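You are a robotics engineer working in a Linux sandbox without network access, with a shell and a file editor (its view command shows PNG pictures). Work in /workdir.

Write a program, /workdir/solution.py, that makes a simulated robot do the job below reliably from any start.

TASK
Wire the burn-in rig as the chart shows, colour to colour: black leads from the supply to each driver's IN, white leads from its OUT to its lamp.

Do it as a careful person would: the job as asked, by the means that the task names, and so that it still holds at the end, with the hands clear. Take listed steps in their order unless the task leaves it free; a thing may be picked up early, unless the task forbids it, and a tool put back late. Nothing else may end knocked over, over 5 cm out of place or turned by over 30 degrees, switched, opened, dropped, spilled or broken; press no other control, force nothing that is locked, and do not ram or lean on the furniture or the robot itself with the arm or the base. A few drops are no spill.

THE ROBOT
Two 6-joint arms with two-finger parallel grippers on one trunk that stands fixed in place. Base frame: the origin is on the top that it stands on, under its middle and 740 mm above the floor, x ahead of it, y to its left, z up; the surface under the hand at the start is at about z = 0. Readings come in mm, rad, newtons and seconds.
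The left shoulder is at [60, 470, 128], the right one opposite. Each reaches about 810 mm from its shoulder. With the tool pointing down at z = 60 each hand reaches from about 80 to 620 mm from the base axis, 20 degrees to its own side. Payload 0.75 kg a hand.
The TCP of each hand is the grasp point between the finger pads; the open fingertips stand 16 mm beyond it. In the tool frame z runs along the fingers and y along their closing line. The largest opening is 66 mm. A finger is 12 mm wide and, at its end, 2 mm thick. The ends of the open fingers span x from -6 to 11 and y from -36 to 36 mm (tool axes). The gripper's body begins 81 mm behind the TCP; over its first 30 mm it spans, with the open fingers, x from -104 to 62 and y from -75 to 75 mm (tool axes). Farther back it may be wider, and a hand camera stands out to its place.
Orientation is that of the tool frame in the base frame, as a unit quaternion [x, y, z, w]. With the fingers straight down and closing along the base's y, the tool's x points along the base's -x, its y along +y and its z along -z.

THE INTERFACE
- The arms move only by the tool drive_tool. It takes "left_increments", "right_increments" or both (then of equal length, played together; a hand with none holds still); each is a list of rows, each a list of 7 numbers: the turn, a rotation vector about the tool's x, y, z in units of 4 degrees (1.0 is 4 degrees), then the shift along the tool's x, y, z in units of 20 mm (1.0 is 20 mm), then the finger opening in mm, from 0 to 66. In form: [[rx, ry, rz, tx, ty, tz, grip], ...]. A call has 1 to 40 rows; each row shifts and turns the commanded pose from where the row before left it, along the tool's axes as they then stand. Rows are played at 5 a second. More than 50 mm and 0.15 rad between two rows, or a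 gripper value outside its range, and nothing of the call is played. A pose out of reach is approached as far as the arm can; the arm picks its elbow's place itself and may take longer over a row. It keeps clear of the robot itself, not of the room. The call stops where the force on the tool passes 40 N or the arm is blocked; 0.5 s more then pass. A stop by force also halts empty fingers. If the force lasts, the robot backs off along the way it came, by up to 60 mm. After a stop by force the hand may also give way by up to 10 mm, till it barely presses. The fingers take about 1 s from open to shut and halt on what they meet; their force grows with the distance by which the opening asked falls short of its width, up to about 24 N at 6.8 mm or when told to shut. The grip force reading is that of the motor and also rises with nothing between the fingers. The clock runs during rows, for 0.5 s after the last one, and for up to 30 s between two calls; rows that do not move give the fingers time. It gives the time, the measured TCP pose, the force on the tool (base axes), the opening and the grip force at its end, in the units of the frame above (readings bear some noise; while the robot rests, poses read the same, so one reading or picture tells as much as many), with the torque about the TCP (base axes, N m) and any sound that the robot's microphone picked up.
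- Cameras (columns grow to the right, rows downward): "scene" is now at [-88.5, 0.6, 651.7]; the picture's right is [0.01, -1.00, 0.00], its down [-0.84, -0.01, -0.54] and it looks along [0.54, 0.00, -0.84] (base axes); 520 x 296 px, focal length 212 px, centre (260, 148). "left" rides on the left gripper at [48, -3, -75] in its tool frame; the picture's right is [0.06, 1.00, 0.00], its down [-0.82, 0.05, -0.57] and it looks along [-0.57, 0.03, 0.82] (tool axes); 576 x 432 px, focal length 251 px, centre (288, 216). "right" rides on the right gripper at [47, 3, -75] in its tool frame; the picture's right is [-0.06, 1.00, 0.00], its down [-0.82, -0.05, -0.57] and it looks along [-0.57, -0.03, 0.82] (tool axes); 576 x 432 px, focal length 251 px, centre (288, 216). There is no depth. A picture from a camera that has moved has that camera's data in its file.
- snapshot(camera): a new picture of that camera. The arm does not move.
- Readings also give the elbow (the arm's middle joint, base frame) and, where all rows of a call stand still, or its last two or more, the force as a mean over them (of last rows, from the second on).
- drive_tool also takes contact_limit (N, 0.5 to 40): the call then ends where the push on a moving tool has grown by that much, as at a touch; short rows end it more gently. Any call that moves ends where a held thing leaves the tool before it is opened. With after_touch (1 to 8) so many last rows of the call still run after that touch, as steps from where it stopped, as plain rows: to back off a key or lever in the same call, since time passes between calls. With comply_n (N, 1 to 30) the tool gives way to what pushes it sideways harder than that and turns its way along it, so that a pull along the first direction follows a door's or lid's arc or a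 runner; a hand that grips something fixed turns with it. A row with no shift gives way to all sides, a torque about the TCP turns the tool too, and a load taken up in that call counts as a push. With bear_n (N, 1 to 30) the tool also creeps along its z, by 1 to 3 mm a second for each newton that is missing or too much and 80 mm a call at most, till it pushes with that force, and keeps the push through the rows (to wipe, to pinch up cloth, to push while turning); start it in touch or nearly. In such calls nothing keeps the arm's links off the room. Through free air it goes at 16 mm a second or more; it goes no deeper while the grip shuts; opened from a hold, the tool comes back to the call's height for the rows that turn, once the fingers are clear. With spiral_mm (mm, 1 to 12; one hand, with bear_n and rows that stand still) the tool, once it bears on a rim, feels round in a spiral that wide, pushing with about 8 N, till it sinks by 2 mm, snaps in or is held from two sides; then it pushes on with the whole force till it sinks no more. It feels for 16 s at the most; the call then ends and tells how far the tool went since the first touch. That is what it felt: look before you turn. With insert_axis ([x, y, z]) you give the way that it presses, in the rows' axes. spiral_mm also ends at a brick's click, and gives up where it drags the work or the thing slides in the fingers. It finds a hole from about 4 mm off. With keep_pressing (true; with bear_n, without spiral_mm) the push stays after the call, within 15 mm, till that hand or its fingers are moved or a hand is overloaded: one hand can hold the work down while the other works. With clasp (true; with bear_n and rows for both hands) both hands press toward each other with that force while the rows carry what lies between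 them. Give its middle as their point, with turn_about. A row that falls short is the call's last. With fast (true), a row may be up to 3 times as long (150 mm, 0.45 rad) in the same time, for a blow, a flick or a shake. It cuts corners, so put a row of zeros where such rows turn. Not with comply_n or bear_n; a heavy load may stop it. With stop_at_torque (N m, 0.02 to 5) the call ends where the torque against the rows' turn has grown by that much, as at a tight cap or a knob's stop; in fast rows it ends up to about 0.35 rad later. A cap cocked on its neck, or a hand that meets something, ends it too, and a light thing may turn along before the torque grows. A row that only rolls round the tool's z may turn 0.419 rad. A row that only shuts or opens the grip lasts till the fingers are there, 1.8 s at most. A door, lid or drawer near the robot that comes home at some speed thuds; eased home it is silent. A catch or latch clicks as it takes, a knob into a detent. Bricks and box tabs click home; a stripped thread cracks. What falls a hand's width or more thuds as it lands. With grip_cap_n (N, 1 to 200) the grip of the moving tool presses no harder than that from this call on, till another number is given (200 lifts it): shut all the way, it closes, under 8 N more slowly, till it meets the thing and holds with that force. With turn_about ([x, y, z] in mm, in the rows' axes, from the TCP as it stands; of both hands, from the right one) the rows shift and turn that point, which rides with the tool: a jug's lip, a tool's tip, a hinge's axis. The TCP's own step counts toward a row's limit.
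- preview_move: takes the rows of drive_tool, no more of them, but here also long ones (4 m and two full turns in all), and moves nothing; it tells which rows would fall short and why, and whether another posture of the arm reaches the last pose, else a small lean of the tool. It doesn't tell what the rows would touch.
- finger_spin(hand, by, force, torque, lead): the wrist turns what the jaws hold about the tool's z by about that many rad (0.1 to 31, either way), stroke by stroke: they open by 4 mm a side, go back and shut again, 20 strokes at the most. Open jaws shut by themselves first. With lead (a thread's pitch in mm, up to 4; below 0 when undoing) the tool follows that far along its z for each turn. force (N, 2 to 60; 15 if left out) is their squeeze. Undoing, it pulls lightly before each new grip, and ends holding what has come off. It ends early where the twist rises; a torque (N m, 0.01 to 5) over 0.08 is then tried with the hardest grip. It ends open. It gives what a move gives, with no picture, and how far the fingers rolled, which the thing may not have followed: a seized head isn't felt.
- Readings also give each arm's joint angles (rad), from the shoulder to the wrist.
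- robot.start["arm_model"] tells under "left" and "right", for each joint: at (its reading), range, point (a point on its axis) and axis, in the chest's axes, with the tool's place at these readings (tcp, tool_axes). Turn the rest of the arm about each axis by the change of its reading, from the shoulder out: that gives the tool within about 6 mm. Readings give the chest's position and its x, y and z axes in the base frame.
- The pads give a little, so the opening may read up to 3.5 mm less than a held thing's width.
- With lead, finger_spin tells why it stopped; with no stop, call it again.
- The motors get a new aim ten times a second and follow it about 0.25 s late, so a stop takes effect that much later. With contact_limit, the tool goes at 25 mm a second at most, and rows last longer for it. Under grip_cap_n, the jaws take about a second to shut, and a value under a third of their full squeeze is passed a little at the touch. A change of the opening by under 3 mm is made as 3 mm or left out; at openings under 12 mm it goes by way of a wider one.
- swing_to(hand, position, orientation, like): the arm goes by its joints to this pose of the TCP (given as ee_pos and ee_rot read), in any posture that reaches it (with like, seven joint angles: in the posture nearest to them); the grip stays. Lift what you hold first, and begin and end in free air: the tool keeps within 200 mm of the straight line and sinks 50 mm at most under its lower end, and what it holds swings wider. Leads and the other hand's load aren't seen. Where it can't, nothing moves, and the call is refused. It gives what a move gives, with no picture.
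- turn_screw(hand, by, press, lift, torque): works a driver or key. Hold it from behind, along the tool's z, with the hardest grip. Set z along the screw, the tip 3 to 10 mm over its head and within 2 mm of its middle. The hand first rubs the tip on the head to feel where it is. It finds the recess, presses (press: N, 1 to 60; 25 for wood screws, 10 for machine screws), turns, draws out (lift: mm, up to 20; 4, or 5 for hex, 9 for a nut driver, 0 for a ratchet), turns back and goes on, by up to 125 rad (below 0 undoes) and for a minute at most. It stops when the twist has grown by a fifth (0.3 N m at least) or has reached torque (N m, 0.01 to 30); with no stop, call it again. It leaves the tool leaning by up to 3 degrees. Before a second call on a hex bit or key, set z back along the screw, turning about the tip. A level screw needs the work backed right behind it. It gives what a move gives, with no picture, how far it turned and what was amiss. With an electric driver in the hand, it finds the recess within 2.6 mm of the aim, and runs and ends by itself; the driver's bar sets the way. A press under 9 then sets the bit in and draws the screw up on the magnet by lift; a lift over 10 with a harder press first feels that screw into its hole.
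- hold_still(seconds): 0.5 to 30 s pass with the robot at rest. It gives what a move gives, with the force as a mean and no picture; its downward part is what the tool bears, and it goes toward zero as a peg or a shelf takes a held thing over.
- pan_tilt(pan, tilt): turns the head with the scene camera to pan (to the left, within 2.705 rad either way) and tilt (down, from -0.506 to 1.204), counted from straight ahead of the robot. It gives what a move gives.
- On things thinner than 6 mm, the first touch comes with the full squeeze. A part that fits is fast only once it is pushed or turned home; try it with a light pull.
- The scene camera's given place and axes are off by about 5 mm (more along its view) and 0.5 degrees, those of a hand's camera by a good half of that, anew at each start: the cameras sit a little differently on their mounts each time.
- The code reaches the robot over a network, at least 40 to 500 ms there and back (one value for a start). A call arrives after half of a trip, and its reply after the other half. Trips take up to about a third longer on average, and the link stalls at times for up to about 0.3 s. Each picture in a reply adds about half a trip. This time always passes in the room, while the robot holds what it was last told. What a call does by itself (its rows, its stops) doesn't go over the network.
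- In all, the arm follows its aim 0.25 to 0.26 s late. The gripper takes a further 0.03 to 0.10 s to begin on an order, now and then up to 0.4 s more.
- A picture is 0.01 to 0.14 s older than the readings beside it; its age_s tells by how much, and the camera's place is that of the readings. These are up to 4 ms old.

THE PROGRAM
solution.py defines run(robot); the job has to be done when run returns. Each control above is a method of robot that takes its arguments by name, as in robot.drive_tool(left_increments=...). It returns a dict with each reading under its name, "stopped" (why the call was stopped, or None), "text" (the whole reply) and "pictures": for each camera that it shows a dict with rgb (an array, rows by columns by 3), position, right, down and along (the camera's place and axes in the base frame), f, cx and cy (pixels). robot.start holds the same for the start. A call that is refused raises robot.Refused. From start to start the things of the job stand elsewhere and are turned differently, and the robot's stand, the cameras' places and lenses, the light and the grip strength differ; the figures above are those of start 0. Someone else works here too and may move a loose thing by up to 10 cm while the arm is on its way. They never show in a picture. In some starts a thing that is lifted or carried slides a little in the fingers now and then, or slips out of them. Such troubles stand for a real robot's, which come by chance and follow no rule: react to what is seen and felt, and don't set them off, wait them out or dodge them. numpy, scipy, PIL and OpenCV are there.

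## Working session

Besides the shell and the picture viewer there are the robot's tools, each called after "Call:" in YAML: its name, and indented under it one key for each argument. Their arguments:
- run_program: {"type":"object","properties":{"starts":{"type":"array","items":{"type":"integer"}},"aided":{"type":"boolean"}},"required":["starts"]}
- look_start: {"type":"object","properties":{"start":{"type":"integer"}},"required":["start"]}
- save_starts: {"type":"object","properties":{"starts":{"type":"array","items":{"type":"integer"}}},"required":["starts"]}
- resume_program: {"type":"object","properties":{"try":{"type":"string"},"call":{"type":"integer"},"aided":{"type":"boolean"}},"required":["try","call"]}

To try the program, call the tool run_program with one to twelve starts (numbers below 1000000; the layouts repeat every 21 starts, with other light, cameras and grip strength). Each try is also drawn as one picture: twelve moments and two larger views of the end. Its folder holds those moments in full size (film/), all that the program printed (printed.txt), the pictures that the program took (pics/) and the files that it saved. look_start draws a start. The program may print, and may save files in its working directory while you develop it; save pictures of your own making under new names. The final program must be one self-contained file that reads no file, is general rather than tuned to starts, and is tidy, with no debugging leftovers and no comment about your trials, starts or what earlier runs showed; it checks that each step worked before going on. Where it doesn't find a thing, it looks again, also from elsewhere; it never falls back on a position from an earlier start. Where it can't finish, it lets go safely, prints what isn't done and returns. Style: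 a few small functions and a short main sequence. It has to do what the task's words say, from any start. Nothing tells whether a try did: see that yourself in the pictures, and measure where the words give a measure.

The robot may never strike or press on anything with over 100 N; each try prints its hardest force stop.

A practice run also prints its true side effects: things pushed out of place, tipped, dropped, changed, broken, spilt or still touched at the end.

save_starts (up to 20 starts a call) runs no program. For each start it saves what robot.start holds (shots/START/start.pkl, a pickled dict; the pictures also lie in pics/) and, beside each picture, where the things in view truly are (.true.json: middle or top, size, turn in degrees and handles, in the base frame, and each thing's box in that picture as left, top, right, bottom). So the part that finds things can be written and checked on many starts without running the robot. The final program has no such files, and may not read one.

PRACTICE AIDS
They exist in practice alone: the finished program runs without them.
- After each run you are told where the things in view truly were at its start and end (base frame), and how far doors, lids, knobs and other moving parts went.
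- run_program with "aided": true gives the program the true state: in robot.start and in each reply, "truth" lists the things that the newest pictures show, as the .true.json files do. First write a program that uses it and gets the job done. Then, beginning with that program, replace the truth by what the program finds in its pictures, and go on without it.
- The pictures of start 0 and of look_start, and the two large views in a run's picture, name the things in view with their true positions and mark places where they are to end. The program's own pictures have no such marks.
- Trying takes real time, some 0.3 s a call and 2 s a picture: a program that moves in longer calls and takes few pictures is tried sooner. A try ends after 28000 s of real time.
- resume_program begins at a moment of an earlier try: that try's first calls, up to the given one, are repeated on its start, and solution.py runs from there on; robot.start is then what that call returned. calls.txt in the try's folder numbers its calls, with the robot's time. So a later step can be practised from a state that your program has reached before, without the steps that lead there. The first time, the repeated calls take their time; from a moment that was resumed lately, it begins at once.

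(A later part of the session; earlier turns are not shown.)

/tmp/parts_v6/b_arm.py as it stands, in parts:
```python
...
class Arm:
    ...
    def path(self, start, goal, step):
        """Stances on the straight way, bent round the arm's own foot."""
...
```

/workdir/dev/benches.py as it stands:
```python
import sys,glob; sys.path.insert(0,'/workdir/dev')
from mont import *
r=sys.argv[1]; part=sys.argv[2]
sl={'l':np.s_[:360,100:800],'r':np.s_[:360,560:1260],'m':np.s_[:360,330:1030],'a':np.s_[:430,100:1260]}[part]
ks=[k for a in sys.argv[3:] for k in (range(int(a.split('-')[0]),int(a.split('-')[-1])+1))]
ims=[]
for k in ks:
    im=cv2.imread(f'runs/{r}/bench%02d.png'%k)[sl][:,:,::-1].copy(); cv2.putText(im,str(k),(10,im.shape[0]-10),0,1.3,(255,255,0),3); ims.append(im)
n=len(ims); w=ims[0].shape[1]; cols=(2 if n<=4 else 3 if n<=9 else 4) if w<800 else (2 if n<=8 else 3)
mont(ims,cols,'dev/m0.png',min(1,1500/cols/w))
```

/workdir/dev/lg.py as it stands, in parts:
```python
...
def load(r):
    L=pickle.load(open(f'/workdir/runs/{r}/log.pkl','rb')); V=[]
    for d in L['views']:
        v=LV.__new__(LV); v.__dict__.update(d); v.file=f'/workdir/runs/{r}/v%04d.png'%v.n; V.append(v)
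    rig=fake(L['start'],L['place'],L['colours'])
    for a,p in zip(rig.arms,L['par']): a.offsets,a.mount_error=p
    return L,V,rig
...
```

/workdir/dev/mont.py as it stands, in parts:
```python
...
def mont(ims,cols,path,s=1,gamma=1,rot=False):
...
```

Call:
run_program:
  starts: [43,44]

```text
start 43: the program ran to its end; ended at 2687 s after 1616 calls; force stops 0; side effects: none; picture: runs/034_start43/film.png
truly, at the start (base frame, mm): black lead middle [404.0, 172.0, 3.0]; round plug middle [402.0, 328.0, 6.0], turned 0.0 degrees; round plug middle [402.0, 16.0, 6.0], turned 180.0 degrees; black lead middle [272.0, -103.0, 3.0]; round plug middle [286.0, 52.0, 6.0], turned -6.0 degrees; round plug middle [255.0, -259.0, 6.0], turned 174.0 degrees; black lead middle [380.0, 333.0, 3.0]; round plug middle [372.0, 489.0, 6.0], turned 2.0 degrees; round plug middle [385.0, 176.0, 6.0], turned -178.0 degrees; black lead middle [359.0, -64.0, 3.0]; round plug middle [335.0, 91.0, 6.0], turned 8.0 degrees; round plug middle [380.0, -218.0, 6.0], turned -172.0 degrees; white lead middle [233.0, 300.0, 3.0]; flat plug middle [273.0, 482.0, 6.0], turned -13.0 degrees; flat plug middle [190.0, 119.0, 6.0], turned 167.0 degrees; white lead middle [189.0, -208.0, 3.0]
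truly, at the end (base frame, mm): black lead middle [339.0, 164.0, 19.0]; round plug middle [407.0, 257.0, 36.0], turned -90.0 degrees; round plug middle [407.0, 71.0, 36.0], turned -90.0 degrees; black lead middle [323.0, -46.0, 20.0]; round plug middle [407.0, -13.0, 36.0], turned -90.0 degrees; round plug middle [407.0, -67.0, 36.0], turned -89.0 degrees; black lead middle [330.0, 127.0, 30.0]; round plug middle [407.0, 167.0, 36.0], turned -90.0 degrees; round plug middle [407.0, 113.0, 36.0], turned -90.0 degrees; black lead middle [337.0, -65.0, 27.0]; round plug middle [407.0, 29.0, 36.0], turned -90.0 degrees; round plug middle [407.0, -157.0, 36.0], turned -90.0 degrees; white lead middle [313.0, 376.0, 17.0]; flat plug middle [406.0, 453.0, 36.0], turned -90.0 degrees; flat plug middle [407.0, 299.0, 35.0], turned -90.0 degrees; white lead middle [308.0, -235.0, 20.0]
All eight leads are plugged in.

start 44: the program ran to its end; ended at 3019 s after 1741 calls; force stops 0; side effects: none; picture: runs/034_start44/film.png
truly, at the start (base frame, mm): black lead middle [292.0, 149.0, 3.0]; round plug middle [279.0, 303.0, 6.0], turned -4.0 degrees; round plug middle [292.0, -6.0, 6.0], turned 175.0 degrees; black lead middle [377.0, -303.0, 4.0]; round plug middle [335.0, -152.0, 6.0], turned 15.0 degrees; round plug middle [408.0, -456.0, 6.0], turned -174.0 degrees; black lead middle [393.0, 133.0, 3.0]; round plug middle [388.0, 290.0, 6.0], turned 1.0 degrees; round plug middle [395.0, -23.0, 6.0], turned -179.0 degrees; black lead middle [364.0, -239.0, 3.0]; round plug middle [382.0, -84.0, 6.0], turned -4.0 degrees; round plug middle [353.0, -395.0, 6.0], turned 179.0 degrees; white lead middle [282.0, 251.0, 4.0]; flat plug middle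 [333.0, 428.0, 6.0], turned -11.0 degrees; flat plug middle [250.0, 74.0, 6.0], turned -168.0 degrees; white lead middle [215.0, -359.0, 3.0]
truly, at the end (base frame, mm): black lead middle [337.0, 65.0, 21.0]; round plug middle [407.0, 157.0, 36.0], turned 86.0 degrees; round plug middle [406.0, -29.0, 36.0], turned -94.0 degrees; black lead middle [340.0, -169.0, 26.0]; round plug middle [407.0, -71.0, 37.0], turned -90.0 degrees; round plug middle [407.0, -257.0, 36.0], turned -90.0 degrees; black lead middle [328.0, 33.0, 26.0]; round plug middle [407.0, 13.0, 36.0], turned -90.0 degrees; round plug middle [407.0, 67.0, 36.0], turned -90.0 degrees; black lead middle [324.0, -148.0, 17.0]; round plug middle [407.0, -113.0, 36.0], turned -90.0 degrees; round plug middle [407.0, -167.0, 35.0], turned -90.0 degrees; white lead middle [315.0, 190.0, 17.0]; flat plug middle [407.0, 269.0, 35.0], turned -90.0 degrees; flat plug middle [407.0, 109.0, 35.0], turned -90.0 degrees; white lead middle [329.0, -332.0, 27.0]
All eight leads are plugged in.
```

View /workdir/runs/034_start44/film.png

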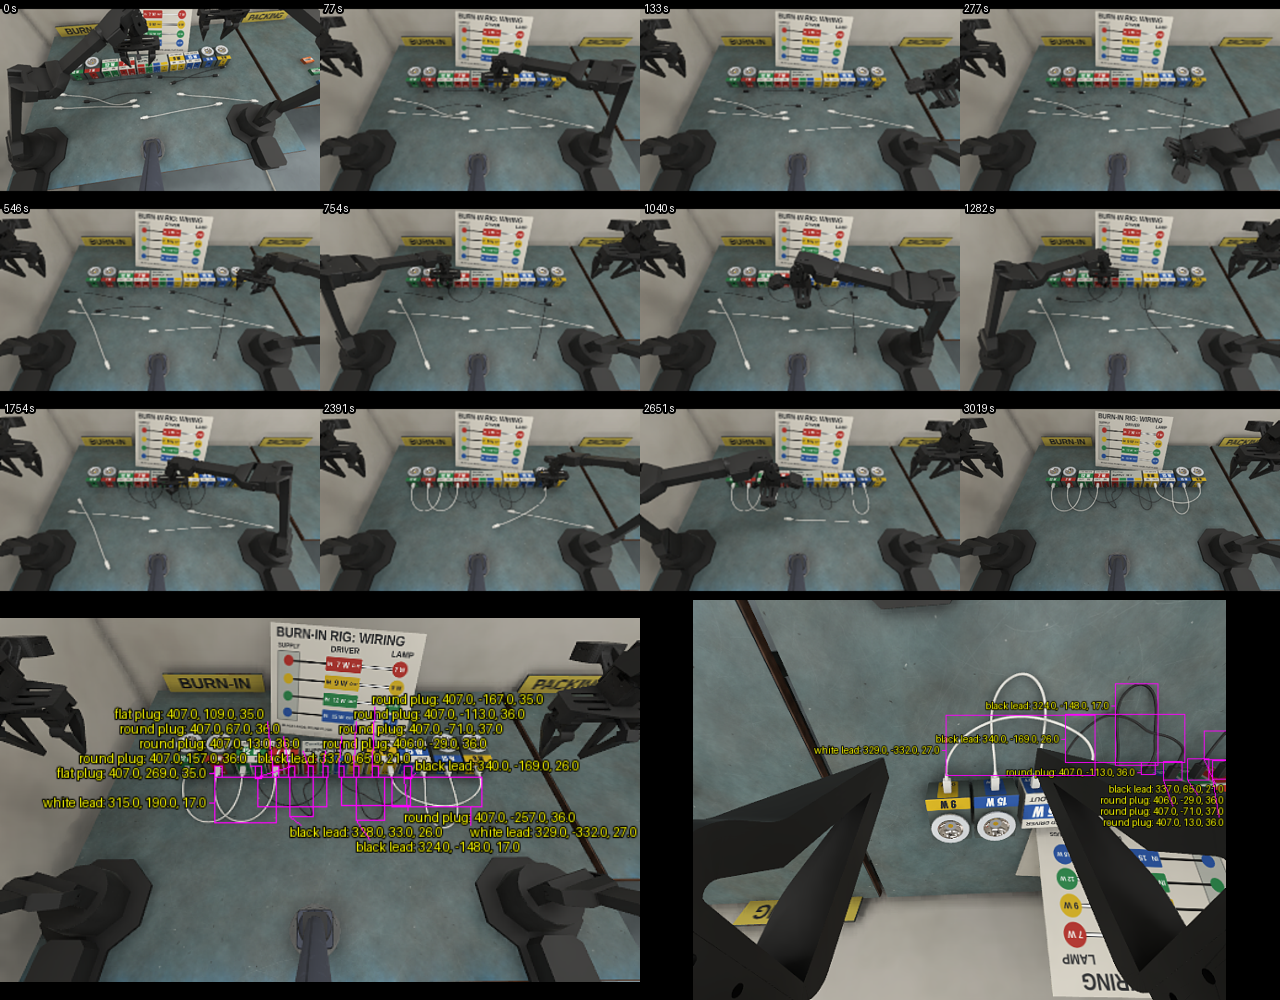

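```bash
cd /workdir && ls runs/033_start23 | head -5; ls runs/033_start23/film; cat runs/033_start23/detail.txt | cut -c1-170
```

```text
bench01.png
bench02.png
bench03.png
bench04.png
bench05.png
00_0s.png
01_69s.png
02_127s.png
03_264s.png
04_414s.png
05_709s.png
06_877s.png
07_1201s.png
08_1482s.png
09_2021s.png
10_2358s.png
11_2703s.png
== cycle 1 filled 0 t 43.3 call 46 real 52
  leads black 8 []
  leads white 8 []
   height [ -59.1 -189.1] [-37.5 -33.6  80.6] -2.8
   height [ -59.1 -189.1] [ -15.  -405.   276.5] 0.1
  pile black [ -15. -405.] on black [-37.5 -33.6]
  pile white [-169.3  123.4] on black [-141.1  354.1]
  job l black plug [-29.4 340.2 -95.1] lean 22.0 -> shift [-52.5 562.  -87.3  11. ]
   close [-2.  -0.4  6. ] crowding 0.00
   held 14.6 off [ 1.6 -0.2  2.3  0.1  0.   0. ]
== cycle 2 filled 0 t 170.1 call 103 real 127
  leads black 8 []
  leads white 8 []
   height [ -58.4 -189. ] [-37.3 -33.5  81. ] -2.9
   height [ -58.4 -189. ] [ -15.9 -405.4  274.7] 0.1
  pile black [ -15.9 -405.4] on black [-37.3 -33.5]
  pile white [-84.7 478.1] on black [-127.3   44.1]
  job r black plug [ -84.9 -100.4  102.9] lean 0.0 -> shift [-383.2 -201.4  150.9    0. ]
   close [-0.1 -2.3  1.5] crowding 0.00
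   held 12.9 off [ 2.   0.3 -0.1  0.2 -0.2  0.1]
== cycle 3 filled 0 t 191.8 call 162 real 194
  leads black 8 []
  leads white 8 []
   height [-118.1 -306.2] [-388.7 -197.7  152.7] 3.8
   height [-118.1 -306.2] [-37.2 -32.6  80.8] nan
  pile white [-84.4 478.3] on black [-127.7   43.9]
  pile black [-388.7 -197.7] on white [-268.5   69.5]
  pile black [-388.7 -197.7] on white [-163.  -126.4]
  job r black plug [-37.2 -32.6  80.8] lean -11.0 -> -63 [-75 -63   0   0]
   close [-0.6 -2.   4.5] crowding 0.00
   held 12.8 off [ 0.4  0.3 -0.9 -0.3  0.2  0. ]
   in hand [-1.7 -0.  10.6] -> [-2. -0. 10.] pitch 1 gap 12.8 hole [ 0.  -0.1  0.1]
   felt 3.1
   press True 10.3 [1.1, 1.1, -3.4]
== cycle 4 filled 1 t 286.3 call 240 real 290
  leads black 7 [-63]
  leads white 8 []
  pile white [-169.5  123.7] on black [-141.2  354.1]
  pile black [-388.5 -197.8] on white [-268.5   69.3]
  pile black [-388.5 -197.8] on white [-163.  -126.5]
  job r black cable [-117.  -277.6   84.4] lean 0.0 -> shift [ -67.3 -220.7   70.     0. ]
   close [ 0.4 -0.   0. ] crowding 0.00
   held 1.5 off [ 0.4 -0.4  0.5  0.1  0.1 -0.1]
== cycle 5 filled 1 t 407.9 call 288 real 331
  leads black 7 [-63]
  leads white 8 []
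  pile black [-361.6 -202.5] on white [-163.2 -127.6]
  pile black [-361.6 -202.5] on white [-268.3   69. ]
  pile white [-169.2  123.5] on black [-127.6   43.8]
  job r black plug [ -74.8 -267.8  -76.7] lean 0.0 -> -117 [ -75 -117    0    0]
   close [-0.6  2.3 -3. ] crowding 0.00
   held 12.9 off [-0.2  1.   0.3 -0.1 -0.1  0.2]
   in hand [-3.  -0.  11.3] -> [-1.8  0.  11.3] pitch 1 gap 12.9 hole [ 0.   0.2 -0.2]
   felt 3.0
   press True 10.1 [-5.3, -5.5, -7.8]
== cycle 6 filled 2 t 483.8 call 352 real 391
  leads black 6 []
  leads white 8 []
  pile black [ -69.8 -125.8] on white [-243.7 -301.9]
  pile white [-84.3 478.2] on black [-141.6  353. ]
  job r black plug [ -69.8 -125.8  -16.8] lean 0.0 -> -207 [ -75 -207    0    0]
   close [-0.4 -1.8 -3.8] crowding 0.03
   held 12.8 off [-0.6 -0.7  0.3  0.3 -0.   0.1]
   in hand [-2.3  0.  11.3] -> [-3.  -0.1 11. ] pitch 2 gap 12.8 hole [ 0.  -0.2 -0.3]
   felt 1.9
   press True 10.5 [-1.5, -0.1, -4.0]
== cycle 7 filled 3 t 589.4 call 422 real 467
  leads black 5 [-207]
  leads white 8 []
  pile white [-84.5 478.2] on black [-141.2  353.2]
  job r black plug [-325.2 -201.3  176.7] lean 0.0 -> -21 [-75 -21   0   0]
   close [ 1.  -0.8  1.5] crowding 0.01
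   held 12.8 off [ 1.6  0.9 -0.3 -0.1 -0.5 -0.2]
   in hand [-3.7  0.  10.6] -> [-2.5  0.   9.7] pitch -0 gap 12.9 hole [ 0.  -0.1  0. ]
   felt 3.2
   press True 10.8 [2.8, 4.9, 0.2]
== cycle 8 filled 4 t 697.4 call 492 real 531
  leads black 4 []
  leads white 8 []
  pile white [-169.2  123.3] on black [-141.7  353.2]
  job l black plug [-41.2 247.2 -84.3] lean 12.0 -> shift [-82.7 249.4 -96.8   6. ]
   close [-1.6  1.3 -3. ] crowding 0.00
   held 13.0 off [-1.1  0.5  0.8  0.1 -0.   0.2]
== cycle 9 filled 4 t 865.4 call 540 real 580
  leads black 4 []
  leads white 8 []
  pile white [-169.2  123.5] on black [-127.7   43.7]
  job l white plug [-169.2  123.5  -77.9] lean 0.0 -> shift [-407.5  264.6 -146.5    0. ]
   close [-0.3  0.8 -0.8] crowding 0.00
   held 12.8 off [ 0.1  0.1 -0.   0.   0.  -0.1]
== cycle 10 filled 4 t 946.0 call 588 real 633
  leads black 4 []
  leads white 8 []
   height [-167.9  412.5] [-161.   481.6   83.3] -1.9
   height [-167.9  412.5] [-97.9 463.4  35.3] 1.3
  pile white [-97.9 463.4] on white [-161.   481.6]
  job l black plug [-141.    45.9  -98.2] lean 0.0 -> 21 [-75  21   0 -15]
   close [ 0.8 -0.4  1.5] crowding 0.00
   held 10.8 off [ 1.  -0.4  1.   0.1  0.3  0.5]
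   in hand [-1.6 -0.  12. ] -> [-0.3 -1.4 12. ] pitch 1 gap 10.8 hole [ 0.   0.2 -0.5]
   felt 3.1
   press True 9.4 [-14.5, 18.4, -5.8]
== cycle 11 filled 5 t 1064.5 call 661 real 717
  leads black 3 [21]
  leads white 8 []
   height [-168.   412.7] [-161.1  481.9   83.2] -1.7
   height [-168.   412.7] [-414.8  259.2  211.1] 1.0
  pile white [-414.8  259.2] on white [-161.1  481.9]
  job l black plug [-157.2  269.9  104. ] lean 0.0 -> 207 [-75 207   0   0]
   close [ 0.1  0.  -2.2] crowding 0.00
   held 10.8 off [-1.  -0.1 -0.6 -0.  -0.1 -0.1]
   in hand [-1.9 -0.  10.4] -> [-2.5 -1.3 10.7] pitch -0 gap 10.8 hole [0.  0.2 0.1]
   felt 1.2
   press True 10.5 [3.4, -0.7, -3.9]
== cycle 12 filled 6 t 1189.0 call 743 real 781
  leads black 2 []
  leads white 8 []
   height [-168.   412.5] [-161.   481.6   83.2] -1.7
   height [-168.   412.5] [-97.4 463.6  35.5] 1.4
  pile white [-97.4 463.6] on white [-161.   481.6]
  job l black plug [-80.5 245.4 -93.9] lean 0.0 -> 63 [-75  63   0   0]
   close [-1.4  1.3 -3.8] crowding 0.00
   held 12.8 off [ 0.9  0.4 -0.3  0.2  0.  -0.1]
   in hand [-2.5 -0.  10.7] -> [-1.1 -1.4 11. ] pitch 1 gap 12.8 hole [ 0.   0.1 -0.5]
   felt 1.9
   press True 10.0 [9.4, -12.5, 1.3]
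== cycle 13 filled 7 t 1322.2 call 830 real 860
  leads black 1 [63]
  leads white 8 []
   height [-168.3  412.9] [-160.8  482.    83.4] -1.1
   height [-168.3  412.9] [-99.  462.8  35. ] 2.5
  pile white [-99.  462.8] on white [-160.8  482. ]
  job l black plug [-93.8 317.7  76.4] lean 0.0 -> 117 [-75 117   0   0]
   close [-1.5 -2.3  2.2] crowding 0.00
   held 12.9 off [ 0.3 -0.4 -0.5 -0.   0.1 -0. ]
   in hand [-2.3  0.  10.5] -> [-3.4 -1.4 11.1] pitch 1 gap 12.8 hole [ 0.   0.1 -0.2]
   felt 0.4
   press True 10.0 [7.5, -8.6, 4.7]
== cycle 14 filled 8 t 1455.2 call 917 real 947
  leads white 8 []
   height [-168.2  414.2] [-161.2  480.8   83.1] -0.8
   height [-168.2  414.2] [-414.6  259.   211.1] 2.8
  pile white [-414.6  259. ] on white [-161.2  480.8]
  job l white plug [-98.4 463.2  35.5] lean 0.0 -> 319 [-75 319   0   0]
   close [-1.3  0.2  0. ] crowding 0.00
   held 12.8 off [-1.4 -0.8 -0.1 -0.   0.4  0.1]
   in hand [-3.5 -0.  10.9] -> [-4.2 -1.5 10.3] pitch 1 gap 12.8 hole [ 0.   0.1 -0.3]
   felt 1.7
   press True 9.4 [-2.1, -1.0, -6.0]
== cycle 15 filled 9 t 1572.2 call 992 real 1015
  leads white 7 [319]
  job l white plug [-381.9  269.  -169.2] lean 0.0 -> 159 [-75 159   0   0]
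   close [ 4.   0.9 -0.8] crowding 0.00
   held 12.9 off [-1.7 -0.6 -0.5 -0.2  0.3  0.1]
   in hand [-0.1 -0.  10.5] -> [ 1.2 -1.6  9.9] pitch 3 gap 12.8 hole [ 0.  -0.2 -0. ]
   felt 2.6
   press True 9.0 [-0.2, -0.3, -3.2]
== cycle 16 filled 10 t 1692.4 call 1065 real 1089
  leads white 6 []
  job l white plug [-160.8  482.2   83.3] lean 0.0 -> 403 [-75 403   0   0]
   close [-0.5  0.8  0.8] crowding 0.00
   held 12.8 off [-0.4  0.8  2.  -0.5 -0.1  0. ]
   in hand [-1.2 -0.  13. ] -> [-1.7 -1.5 12.1] pitch -0 gap 12.8 hole [0.  0.1 0.1]
   felt 2.0
   press True 9.7 [1.3, 0.0, -4.6]
== cycle 17 filled 11 t 1799.5 call 1131 real 1158
  leads white 5 [403]
  job l white plug [-198.4  115.6 -102.8] lean 0.0 -> 249 [-75 249   0   0]
   close [0.2 0.9 0. ] crowding 0.00
   held 12.8 off [-1.3 -0.6 -0.6  0.4  0.   0.2]
   in hand [-1.2  0.  10.4] -> [ 1.1 -1.7  9.5] pitch 1 gap 12.8 hole [ 0.  0. -0.]
   felt 2.0
   press True 9.2 [-7.3, 6.3, -4.4]
== cycle 18 filled 12 t 1912.6 call 1202 real 1234
  leads white 4 []
  no way r [-242.4 -299.4   17.7  -86.3    0.    -6. ] [ -75 -319   70    0    0    0]
  job r white plug [-244.  -301.5  -86.3] lean -11.0 -> -319 [ -75 -319    0    0]
   close [ 1.8 -1.7  0. ] crowding 0.00
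   held 12.9 off [ 0.   1.6  0.   0.1 -0.6  0.3]
   in hand [-3.7 -0.  11.5] -> [-1.5 -0.2  9.7] pitch -1 gap 12.9 hole [ 0.  -0.6 -0.2]
   felt 1.1
   press True 9.3 [0.6, 0.3, 4.0]
== cycle 19 filled 13 t 1934.3 call 1275 real 1294
  leads white 3 [-319]
  job r white plug [-239.   -52.3  114.1] lean 0.0 -> -249 [ -75 -249    0    0]
   close [ 0.4  0.9 -0.8] crowding 0.00
   held 12.8 off [ 0.1 -0.9 -1.  -0.3  0.2  0.1]
   in hand [-2.8 -0.  10. ] -> [-1.  -0.2  7.9] pitch -1 gap 12.8 hole [ 0.  -0.1 -0.3]
   felt 1.8
   press True 9.7 [5.9, 2.6, 5.3]
== cycle 20 filled 14 t 2045.6 call 1350 real 1350
  leads white 2 []
  job r white plug [-162.3 -126.9   77. ] lean 0.0 -> shift [-202.5   91.1   85.2    0. ]
   close [-0.1  0.2  0.8] crowding 0.00
   held 12.8 off [-0.6 -0.7 -0.3  0.2 -0.  -0.1]
== cycle 21 filled 14 t 2162.3 call 1395 real 1378
  leads white 2 []
  job r white plug [-205.6   91.9   84.6] lean 0.0 -> -403 [ -75 -403    0    0]
   close [-0.2  1.1  0.8] crowding 0.00
   held 12.8 off [ 1.5  0.7  0.4  0.2  0.2 -0.3]
   in hand [-1.1  0.  11.4] -> [-1.4 -0.2  9.3] pitch -1 gap 12.8 hole [ 0.  -0.6 -0.2]
   felt 2.7
   press False 6.8 [1.5, 0.5, 0.2]
   in hand [-1.4 -0.2  9.3] -> [-0.4 -0.2  9.6] pitch 9 gap 12.8 hole [ 0.  -0.7 -0.3]
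   felt 0.6
   press True 8.3 [7.1, -0.6, -6.6]
== cycle 22 filled 15 t 2233.4 call 1486 real 1463
  leads white 1 [-403]
  job r white cable [-236.9 -289.5   48.7] lean 0.0 -> shift [-231.6 -285.3  -92.     0. ]
   close [-0.  0.  0.] crowding 0.00
   held 2.8 off [1.  0.9 3.  0.1 0.9 0. ]
== cycle 23 filled 15 t 2380.8 call 1534 real 1521
  leads white 1 [-403]
  job r white cable [-267.2 -264.4   42.7] lean 0.0 -> shift [-262.2 -250.2  -38.     0. ]
   close [ 0.6 -0.6 -0. ] crowding 0.00
   held 1.4 off [-0.5  0.   0.6 -0.   0.   0.1]
== cycle 24 filled 15 t 2456.9 call 1582 real 1570
  leads white 1 [-403]
  job r white plug [-307.5 -223.2  161. ] lean 0.0 -> -159 [ -75 -159    0    0]
   close [ 1.6 -0.4 -1.5] crowding 0.00
   held 12.8 off [ 1.1 -1.6 -0.9  0.2 -0.3  0.1]
   in hand [-3.6 -0.  10.1] -> [-1.4 -0.2  7.7] pitch -2 gap 12.8 hole [ 0.  -0.1 -0.6]
   felt 2.2
   press False 7.9 [2.6, 4.8, -0.2]
   in hand [-1.4 -0.2  7.7] -> [-0.9 -0.3  7.1] pitch -4 gap 12.8 hole [ 0.  -0.   0.2]
   felt 1.8
   press True 9.0 [-1.5, -1.1, -0.2]
   inspected 16
end real 1767 cpu 186
```

```bash
cd /workdir && cat dev/lg.py dev/mont.py; python3 - <<'E'
import sys; sys.path.insert(0,'dev')
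from lg import *
L,V,rig=load('033_start23')
vs=[v for v in V if v.tag=='inspect']
print([(v.n,v.side) for v in vs])
ims=[v.rgb for v in vs if v.side=='right'][:6]
mont(ims,3,'dev/m0.png',0.9)
for v in vs[8:12]:
    print([ (t['name'] if 'name' in t else t) for t in (v.truth or [])][:3])
    for t in v.truth or []:
        if 'plug' in str(t.get('name')): print('  ',t)
    break
E
```

```text
import sys; sys.path.insert(0,'/workdir/dev')
from offline import *
class LV(View):
    def __getattr__(s,n):
        if n!='rgb': raise AttributeError(n)
        return cv2.imread(s.file)[:,:,::-1].copy()
def load(r):
    L=pickle.load(open(f'/workdir/runs/{r}/log.pkl','rb')); V=[]
    for d in L['views']:
        v=LV.__new__(LV); v.__dict__.update(d); v.file=f'/workdir/runs/{r}/v%04d.png'%v.n; V.append(v)
    rig=fake(L['start'],L['place'],L['colours'])
    for a,p in zip(rig.arms,L['par']): a.offsets,a.mount_error=p
    return L,V,rig
def overlay(v,kind,P,S=4,R=(34,64),c=None):
    c=v.pixels(P[:3,3] if c is None else c).astype(int); o=c-R
    im=cv2.resize(cv2.getRectSubPix(v.rgb,(2*R[0],2*R[1]),(c[0]-.5,c[1]-.5)),None,fx=S,fy=S,interpolation=cv2.INTER_CUBIC)
    im=(255*(im/255.)**.6).astype('uint8')
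    pts,_=plug_edges(kind,OUTLINE,carry(np.linalg.inv(P),v.pose[:3,3]),True)
    for p in (v.pixels(carry(P,pts.reshape(-1,3)))-o+.5)*S-.5: cv2.circle(im,tuple(np.round(p).astype(int).tolist()),1,(255,0,0),-1)
    for p in (v.pixels(carry(P,[[kind.tip,0,0]]))-o+.5)*S-.5: cv2.circle(im,tuple(np.round(p).astype(int).tolist()),2,(0,0,255),-1)
    return im[::-1,::-1]
def true_plug(v,rig,near):
    W=rig.arms[0].base
    return min([t for t in v.truth if 'plug' in t['name']],key=lambda t:norm(carry(W,t['centre'])-near))
import cv2,numpy as np
def mont(ims,cols,path,s=1,gamma=1,rot=False):
    ims=[cv2.rotate(i,cv2.ROTATE_180) if rot else i for i in ims]
    if s!=1: ims=[cv2.resize(i,None,fx=s,fy=s,interpolation=cv2.INTER_CUBIC if s>1 else cv2.INTER_AREA) for i in ims]
    h=max(i.shape[0] for i in ims); w=max(i.shape[1] for i in ims)
    n=-(-len(ims)//cols); o=np.zeros((n*h,cols*w,3),np.uint8)
    for k,i in enumerate(ims):
        if i.ndim==2: i=np.dstack([i]*3)
        o[k//cols*h:k//cols*h+i.shape[0],k%cols*w:k%cols*w+i.shape[1]]=i
    o=(255*(o/255.)**gamma).astype('uint8')
    cv2.imwrite(path,o[...,::-1])
[(430, 'left'), (431, 'left'), (432, 'left'), (433, 'left'), (434, 'left'), (435, 'left'), (436, 'left'), (437, 'right'), (438, 'right'), (439, 'right'), (440, 'right'), (441, 'right'), (442, 'right'), (443, 'right'), (444, 'right'), (445, 'right')]
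['black lead', 'round plug', 'round plug']
   {'name': 'round plug', 'centre': [407.0, 157.0, 36.0], 'size': [14.0, 12.0, 45.0], 'yaw': 47.0, 'tilt': 90, 'foot_top_z': [29.0, 43.0]}
   {'name': 'round plug', 'centre': [406.0, -29.0, 36.0], 'size': [14.0, 12.0, 45.0], 'yaw': -91.0, 'tilt': 90, 'foot_top_z': [28.0, 44.0]}
   {'name': 'round plug', 'centre': [407.0, -71.0, 36.0], 'size': [14.0, 12.0, 45.0], 'yaw': -89.0, 'tilt': 90, 'foot_top_z': [30.0, 42.0]}
   {'name': 'round plug', 'centre': [406.0, -254.0, 36.0], 'size': [14.0, 12.0, 45.0], 'yaw': -98.0, 'tilt': 90, 'foot_top_z': [30.0, 43.0]}
   {'name': 'round plug', 'centre': [407.0, 67.0, 36.0], 'size': [14.0, 12.0, 45.0], 'yaw': -91.0, 'tilt': 90, 'foot_top_z': [30.0, 42.0]}
   {'name': 'round plug', 'centre': [407.0, 13.0, 37.0], 'size': [14.0, 12.0, 45.0], 'yaw': -90.0, 'tilt': 88, 'foot_top_z': [30.0, 43.0]}
   {'name': 'round plug', 'centre': [406.0, -115.0, 36.0], 'size': [14.0, 12.0, 45.0], 'yaw': -84.0, 'tilt': 91, 'foot_top_z': [29.0, 42.0]}
   {'name': 'round plug', 'centre': [404.0, -169.0, 36.0], 'size': [14.0, 12.0, 45.0], 'yaw': -86.0, 'tilt': 89, 'foot_top_z': [29.0, 44.0]}
   {'name': 'flat plug', 'centre': [407.0, 269.0, 36.0], 'size': [14.0, 12.0, 44.0], 'yaw': -90.0, 'tilt': 91, 'foot_top_z': [29.0, 42.0]}
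   {'name': 'flat plug', 'centre': [407.0, 109.0, 35.0], 'size': [14.0, 12.0, 44.0], 'yaw': -90.0, 'tilt': 92, 'foot_top_z': [28.0, 42.0]}
```

View /workdir/dev/m0.png

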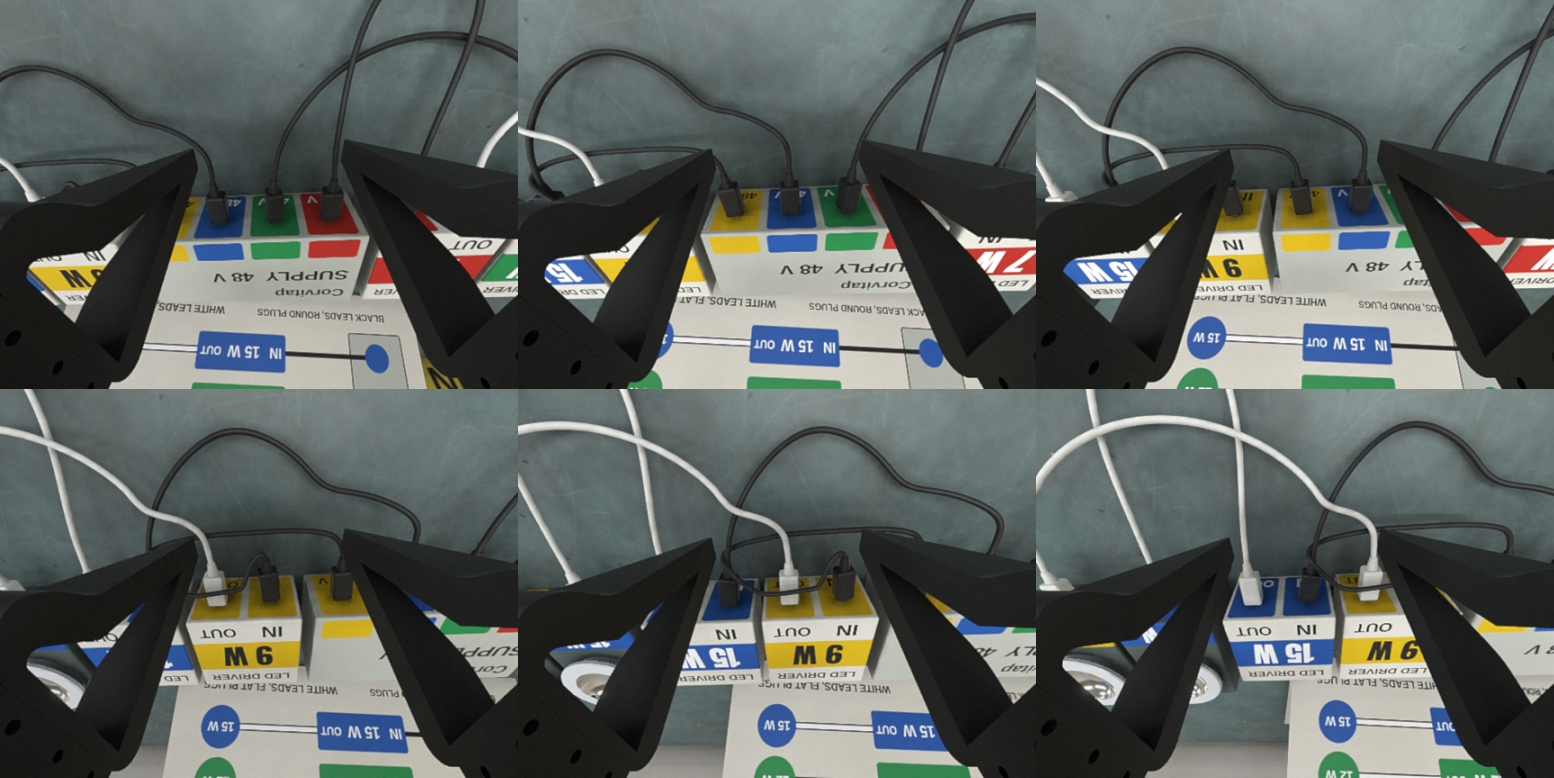

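```bash
cd /workdir && python3 - <<'E'
import sys; sys.path.insert(0,'dev')
from lg import *
L,V,rig=load('033_start23')
last=None
for n in range(3,26):
    out={}
    for v in V:
        if v.cycle==n:
            for t in v.truth or []:
                c=t['centre']
                if t['name']=='round plug' and c[2]>30 and c[0]>395 and c[1]<-20: out[int(round((c[1]+50)/42))]=(c,t['yaw'],t['tilt'])
    print(n,[out[k] for k in sorted(out)])
E
```

```text
3 []
4 [([407.0, -113.0, 36.0], -89.0, 90)]
5 [([407.0, -113.0, 36.0], -89.0, 90)]
6 [([405.0, -171.0, 37.0], -79.0, 87), ([406.0, -116.0, 36.0], -82.0, 90)]
7 [([407.0, -256.0, 36.0], -93.0, 89), ([404.0, -169.0, 36.0], -84.0, 89), ([406.0, -115.0, 36.0], -82.0, 90)]
8 [([407.0, -256.0, 36.0], -93.0, 89), ([404.0, -169.0, 36.0], -84.0, 89), ([406.0, -115.0, 36.0], -82.0, 90), ([407.0, -71.0, 36.0], -89.0, 90)]
9 [([407.0, -256.0, 36.0], -93.0, 89), ([404.0, -169.0, 36.0], -84.0, 89), ([406.0, -115.0, 36.0], -82.0, 90), ([407.0, -71.0, 36.0], -89.0, 90)]
10 [([407.0, -256.0, 36.0], -93.0, 89), ([404.0, -169.0, 36.0], -84.0, 89), ([406.0, -115.0, 36.0], -82.0, 90), ([407.0, -71.0, 36.0], -89.0, 90)]
11 [([407.0, -256.0, 36.0], -93.0, 89), ([404.0, -169.0, 36.0], -84.0, 89), ([406.0, -115.0, 36.0], -82.0, 90), ([407.0, -71.0, 36.0], -89.0, 90)]
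12 [([407.0, -256.0, 36.0], -93.0, 89), ([404.0, -169.0, 36.0], -84.0, 89), ([406.0, -115.0, 36.0], -82.0, 90), ([407.0, -71.0, 36.0], -89.0, 90)]
13 [([407.0, -256.0, 36.0], -93.0, 89), ([404.0, -169.0, 36.0], -84.0, 89), ([406.0, -115.0, 36.0], -82.0, 90), ([407.0, -71.0, 36.0], -89.0, 90)]
14 [([407.0, -256.0, 36.0], -93.0, 89), ([404.0, -169.0, 36.0], -84.0, 89), ([406.0, -115.0, 36.0], -82.0, 90), ([407.0, -71.0, 36.0], -89.0, 90)]
15 [([407.0, -256.0, 36.0], -93.0, 89), ([404.0, -169.0, 36.0], -84.0, 89), ([406.0, -115.0, 36.0], -82.0, 90), ([407.0, -71.0, 36.0], -89.0, 90)]
16 [([407.0, -256.0, 36.0], -93.0, 89), ([404.0, -169.0, 36.0], -84.0, 89), ([406.0, -115.0, 36.0], -82.0, 90), ([407.0, -71.0, 36.0], -89.0, 90)]
17 [([407.0, -256.0, 36.0], -93.0, 89), ([404.0, -169.0, 36.0], -84.0, 89), ([406.0, -115.0, 36.0], -82.0, 90), ([407.0, -71.0, 36.0], -89.0, 90)]
18 [([407.0, -256.0, 36.0], -93.0, 89), ([404.0, -169.0, 36.0], -84.0, 89), ([406.0, -115.0, 36.0], -82.0, 90), ([407.0, -71.0, 36.0], -89.0, 90)]
19 [([407.0, -256.0, 36.0], -93.0, 89), ([404.0, -169.0, 36.0], -84.0, 89), ([406.0, -115.0, 36.0], -82.0, 90), ([407.0, -71.0, 36.0], -89.0, 90)]
20 [([407.0, -256.0, 36.0], -93.0, 89), ([404.0, -169.0, 36.0], -84.0, 89), ([406.0, -115.0, 36.0], -82.0, 90), ([407.0, -71.0, 36.0], -89.0, 90)]
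21 [([407.0, -256.0, 36.0], -93.0, 89), ([404.0, -169.0, 36.0], -84.0, 89), ([406.0, -115.0, 36.0], -82.0, 90), ([407.0, -71.0, 36.0], -89.0, 90)]
22 [([407.0, -256.0, 36.0], -93.0, 89), ([404.0, -169.0, 36.0], -84.0, 89), ([406.0, -115.0, 36.0], -82.0, 90), ([407.0, -71.0, 36.0], -89.0, 90)]
23 [([407.0, -256.0, 36.0], -93.0, 89), ([404.0, -169.0, 36.0], -84.0, 89), ([406.0, -115.0, 36.0], -82.0, 90), ([407.0, -71.0, 36.0], -89.0, 90)]
24 [([406.0, -254.0, 36.0], -98.0, 90), ([404.0, -169.0, 36.0], -86.0, 89), ([406.0, -115.0, 36.0], -84.0, 91), ([407.0, -71.0, 36.0], -89.0, 90)]
25 []
```

```bash
cd /workdir && python3 dev/benches.py 033_start23 r 1-9
```

```text
(no output)
```

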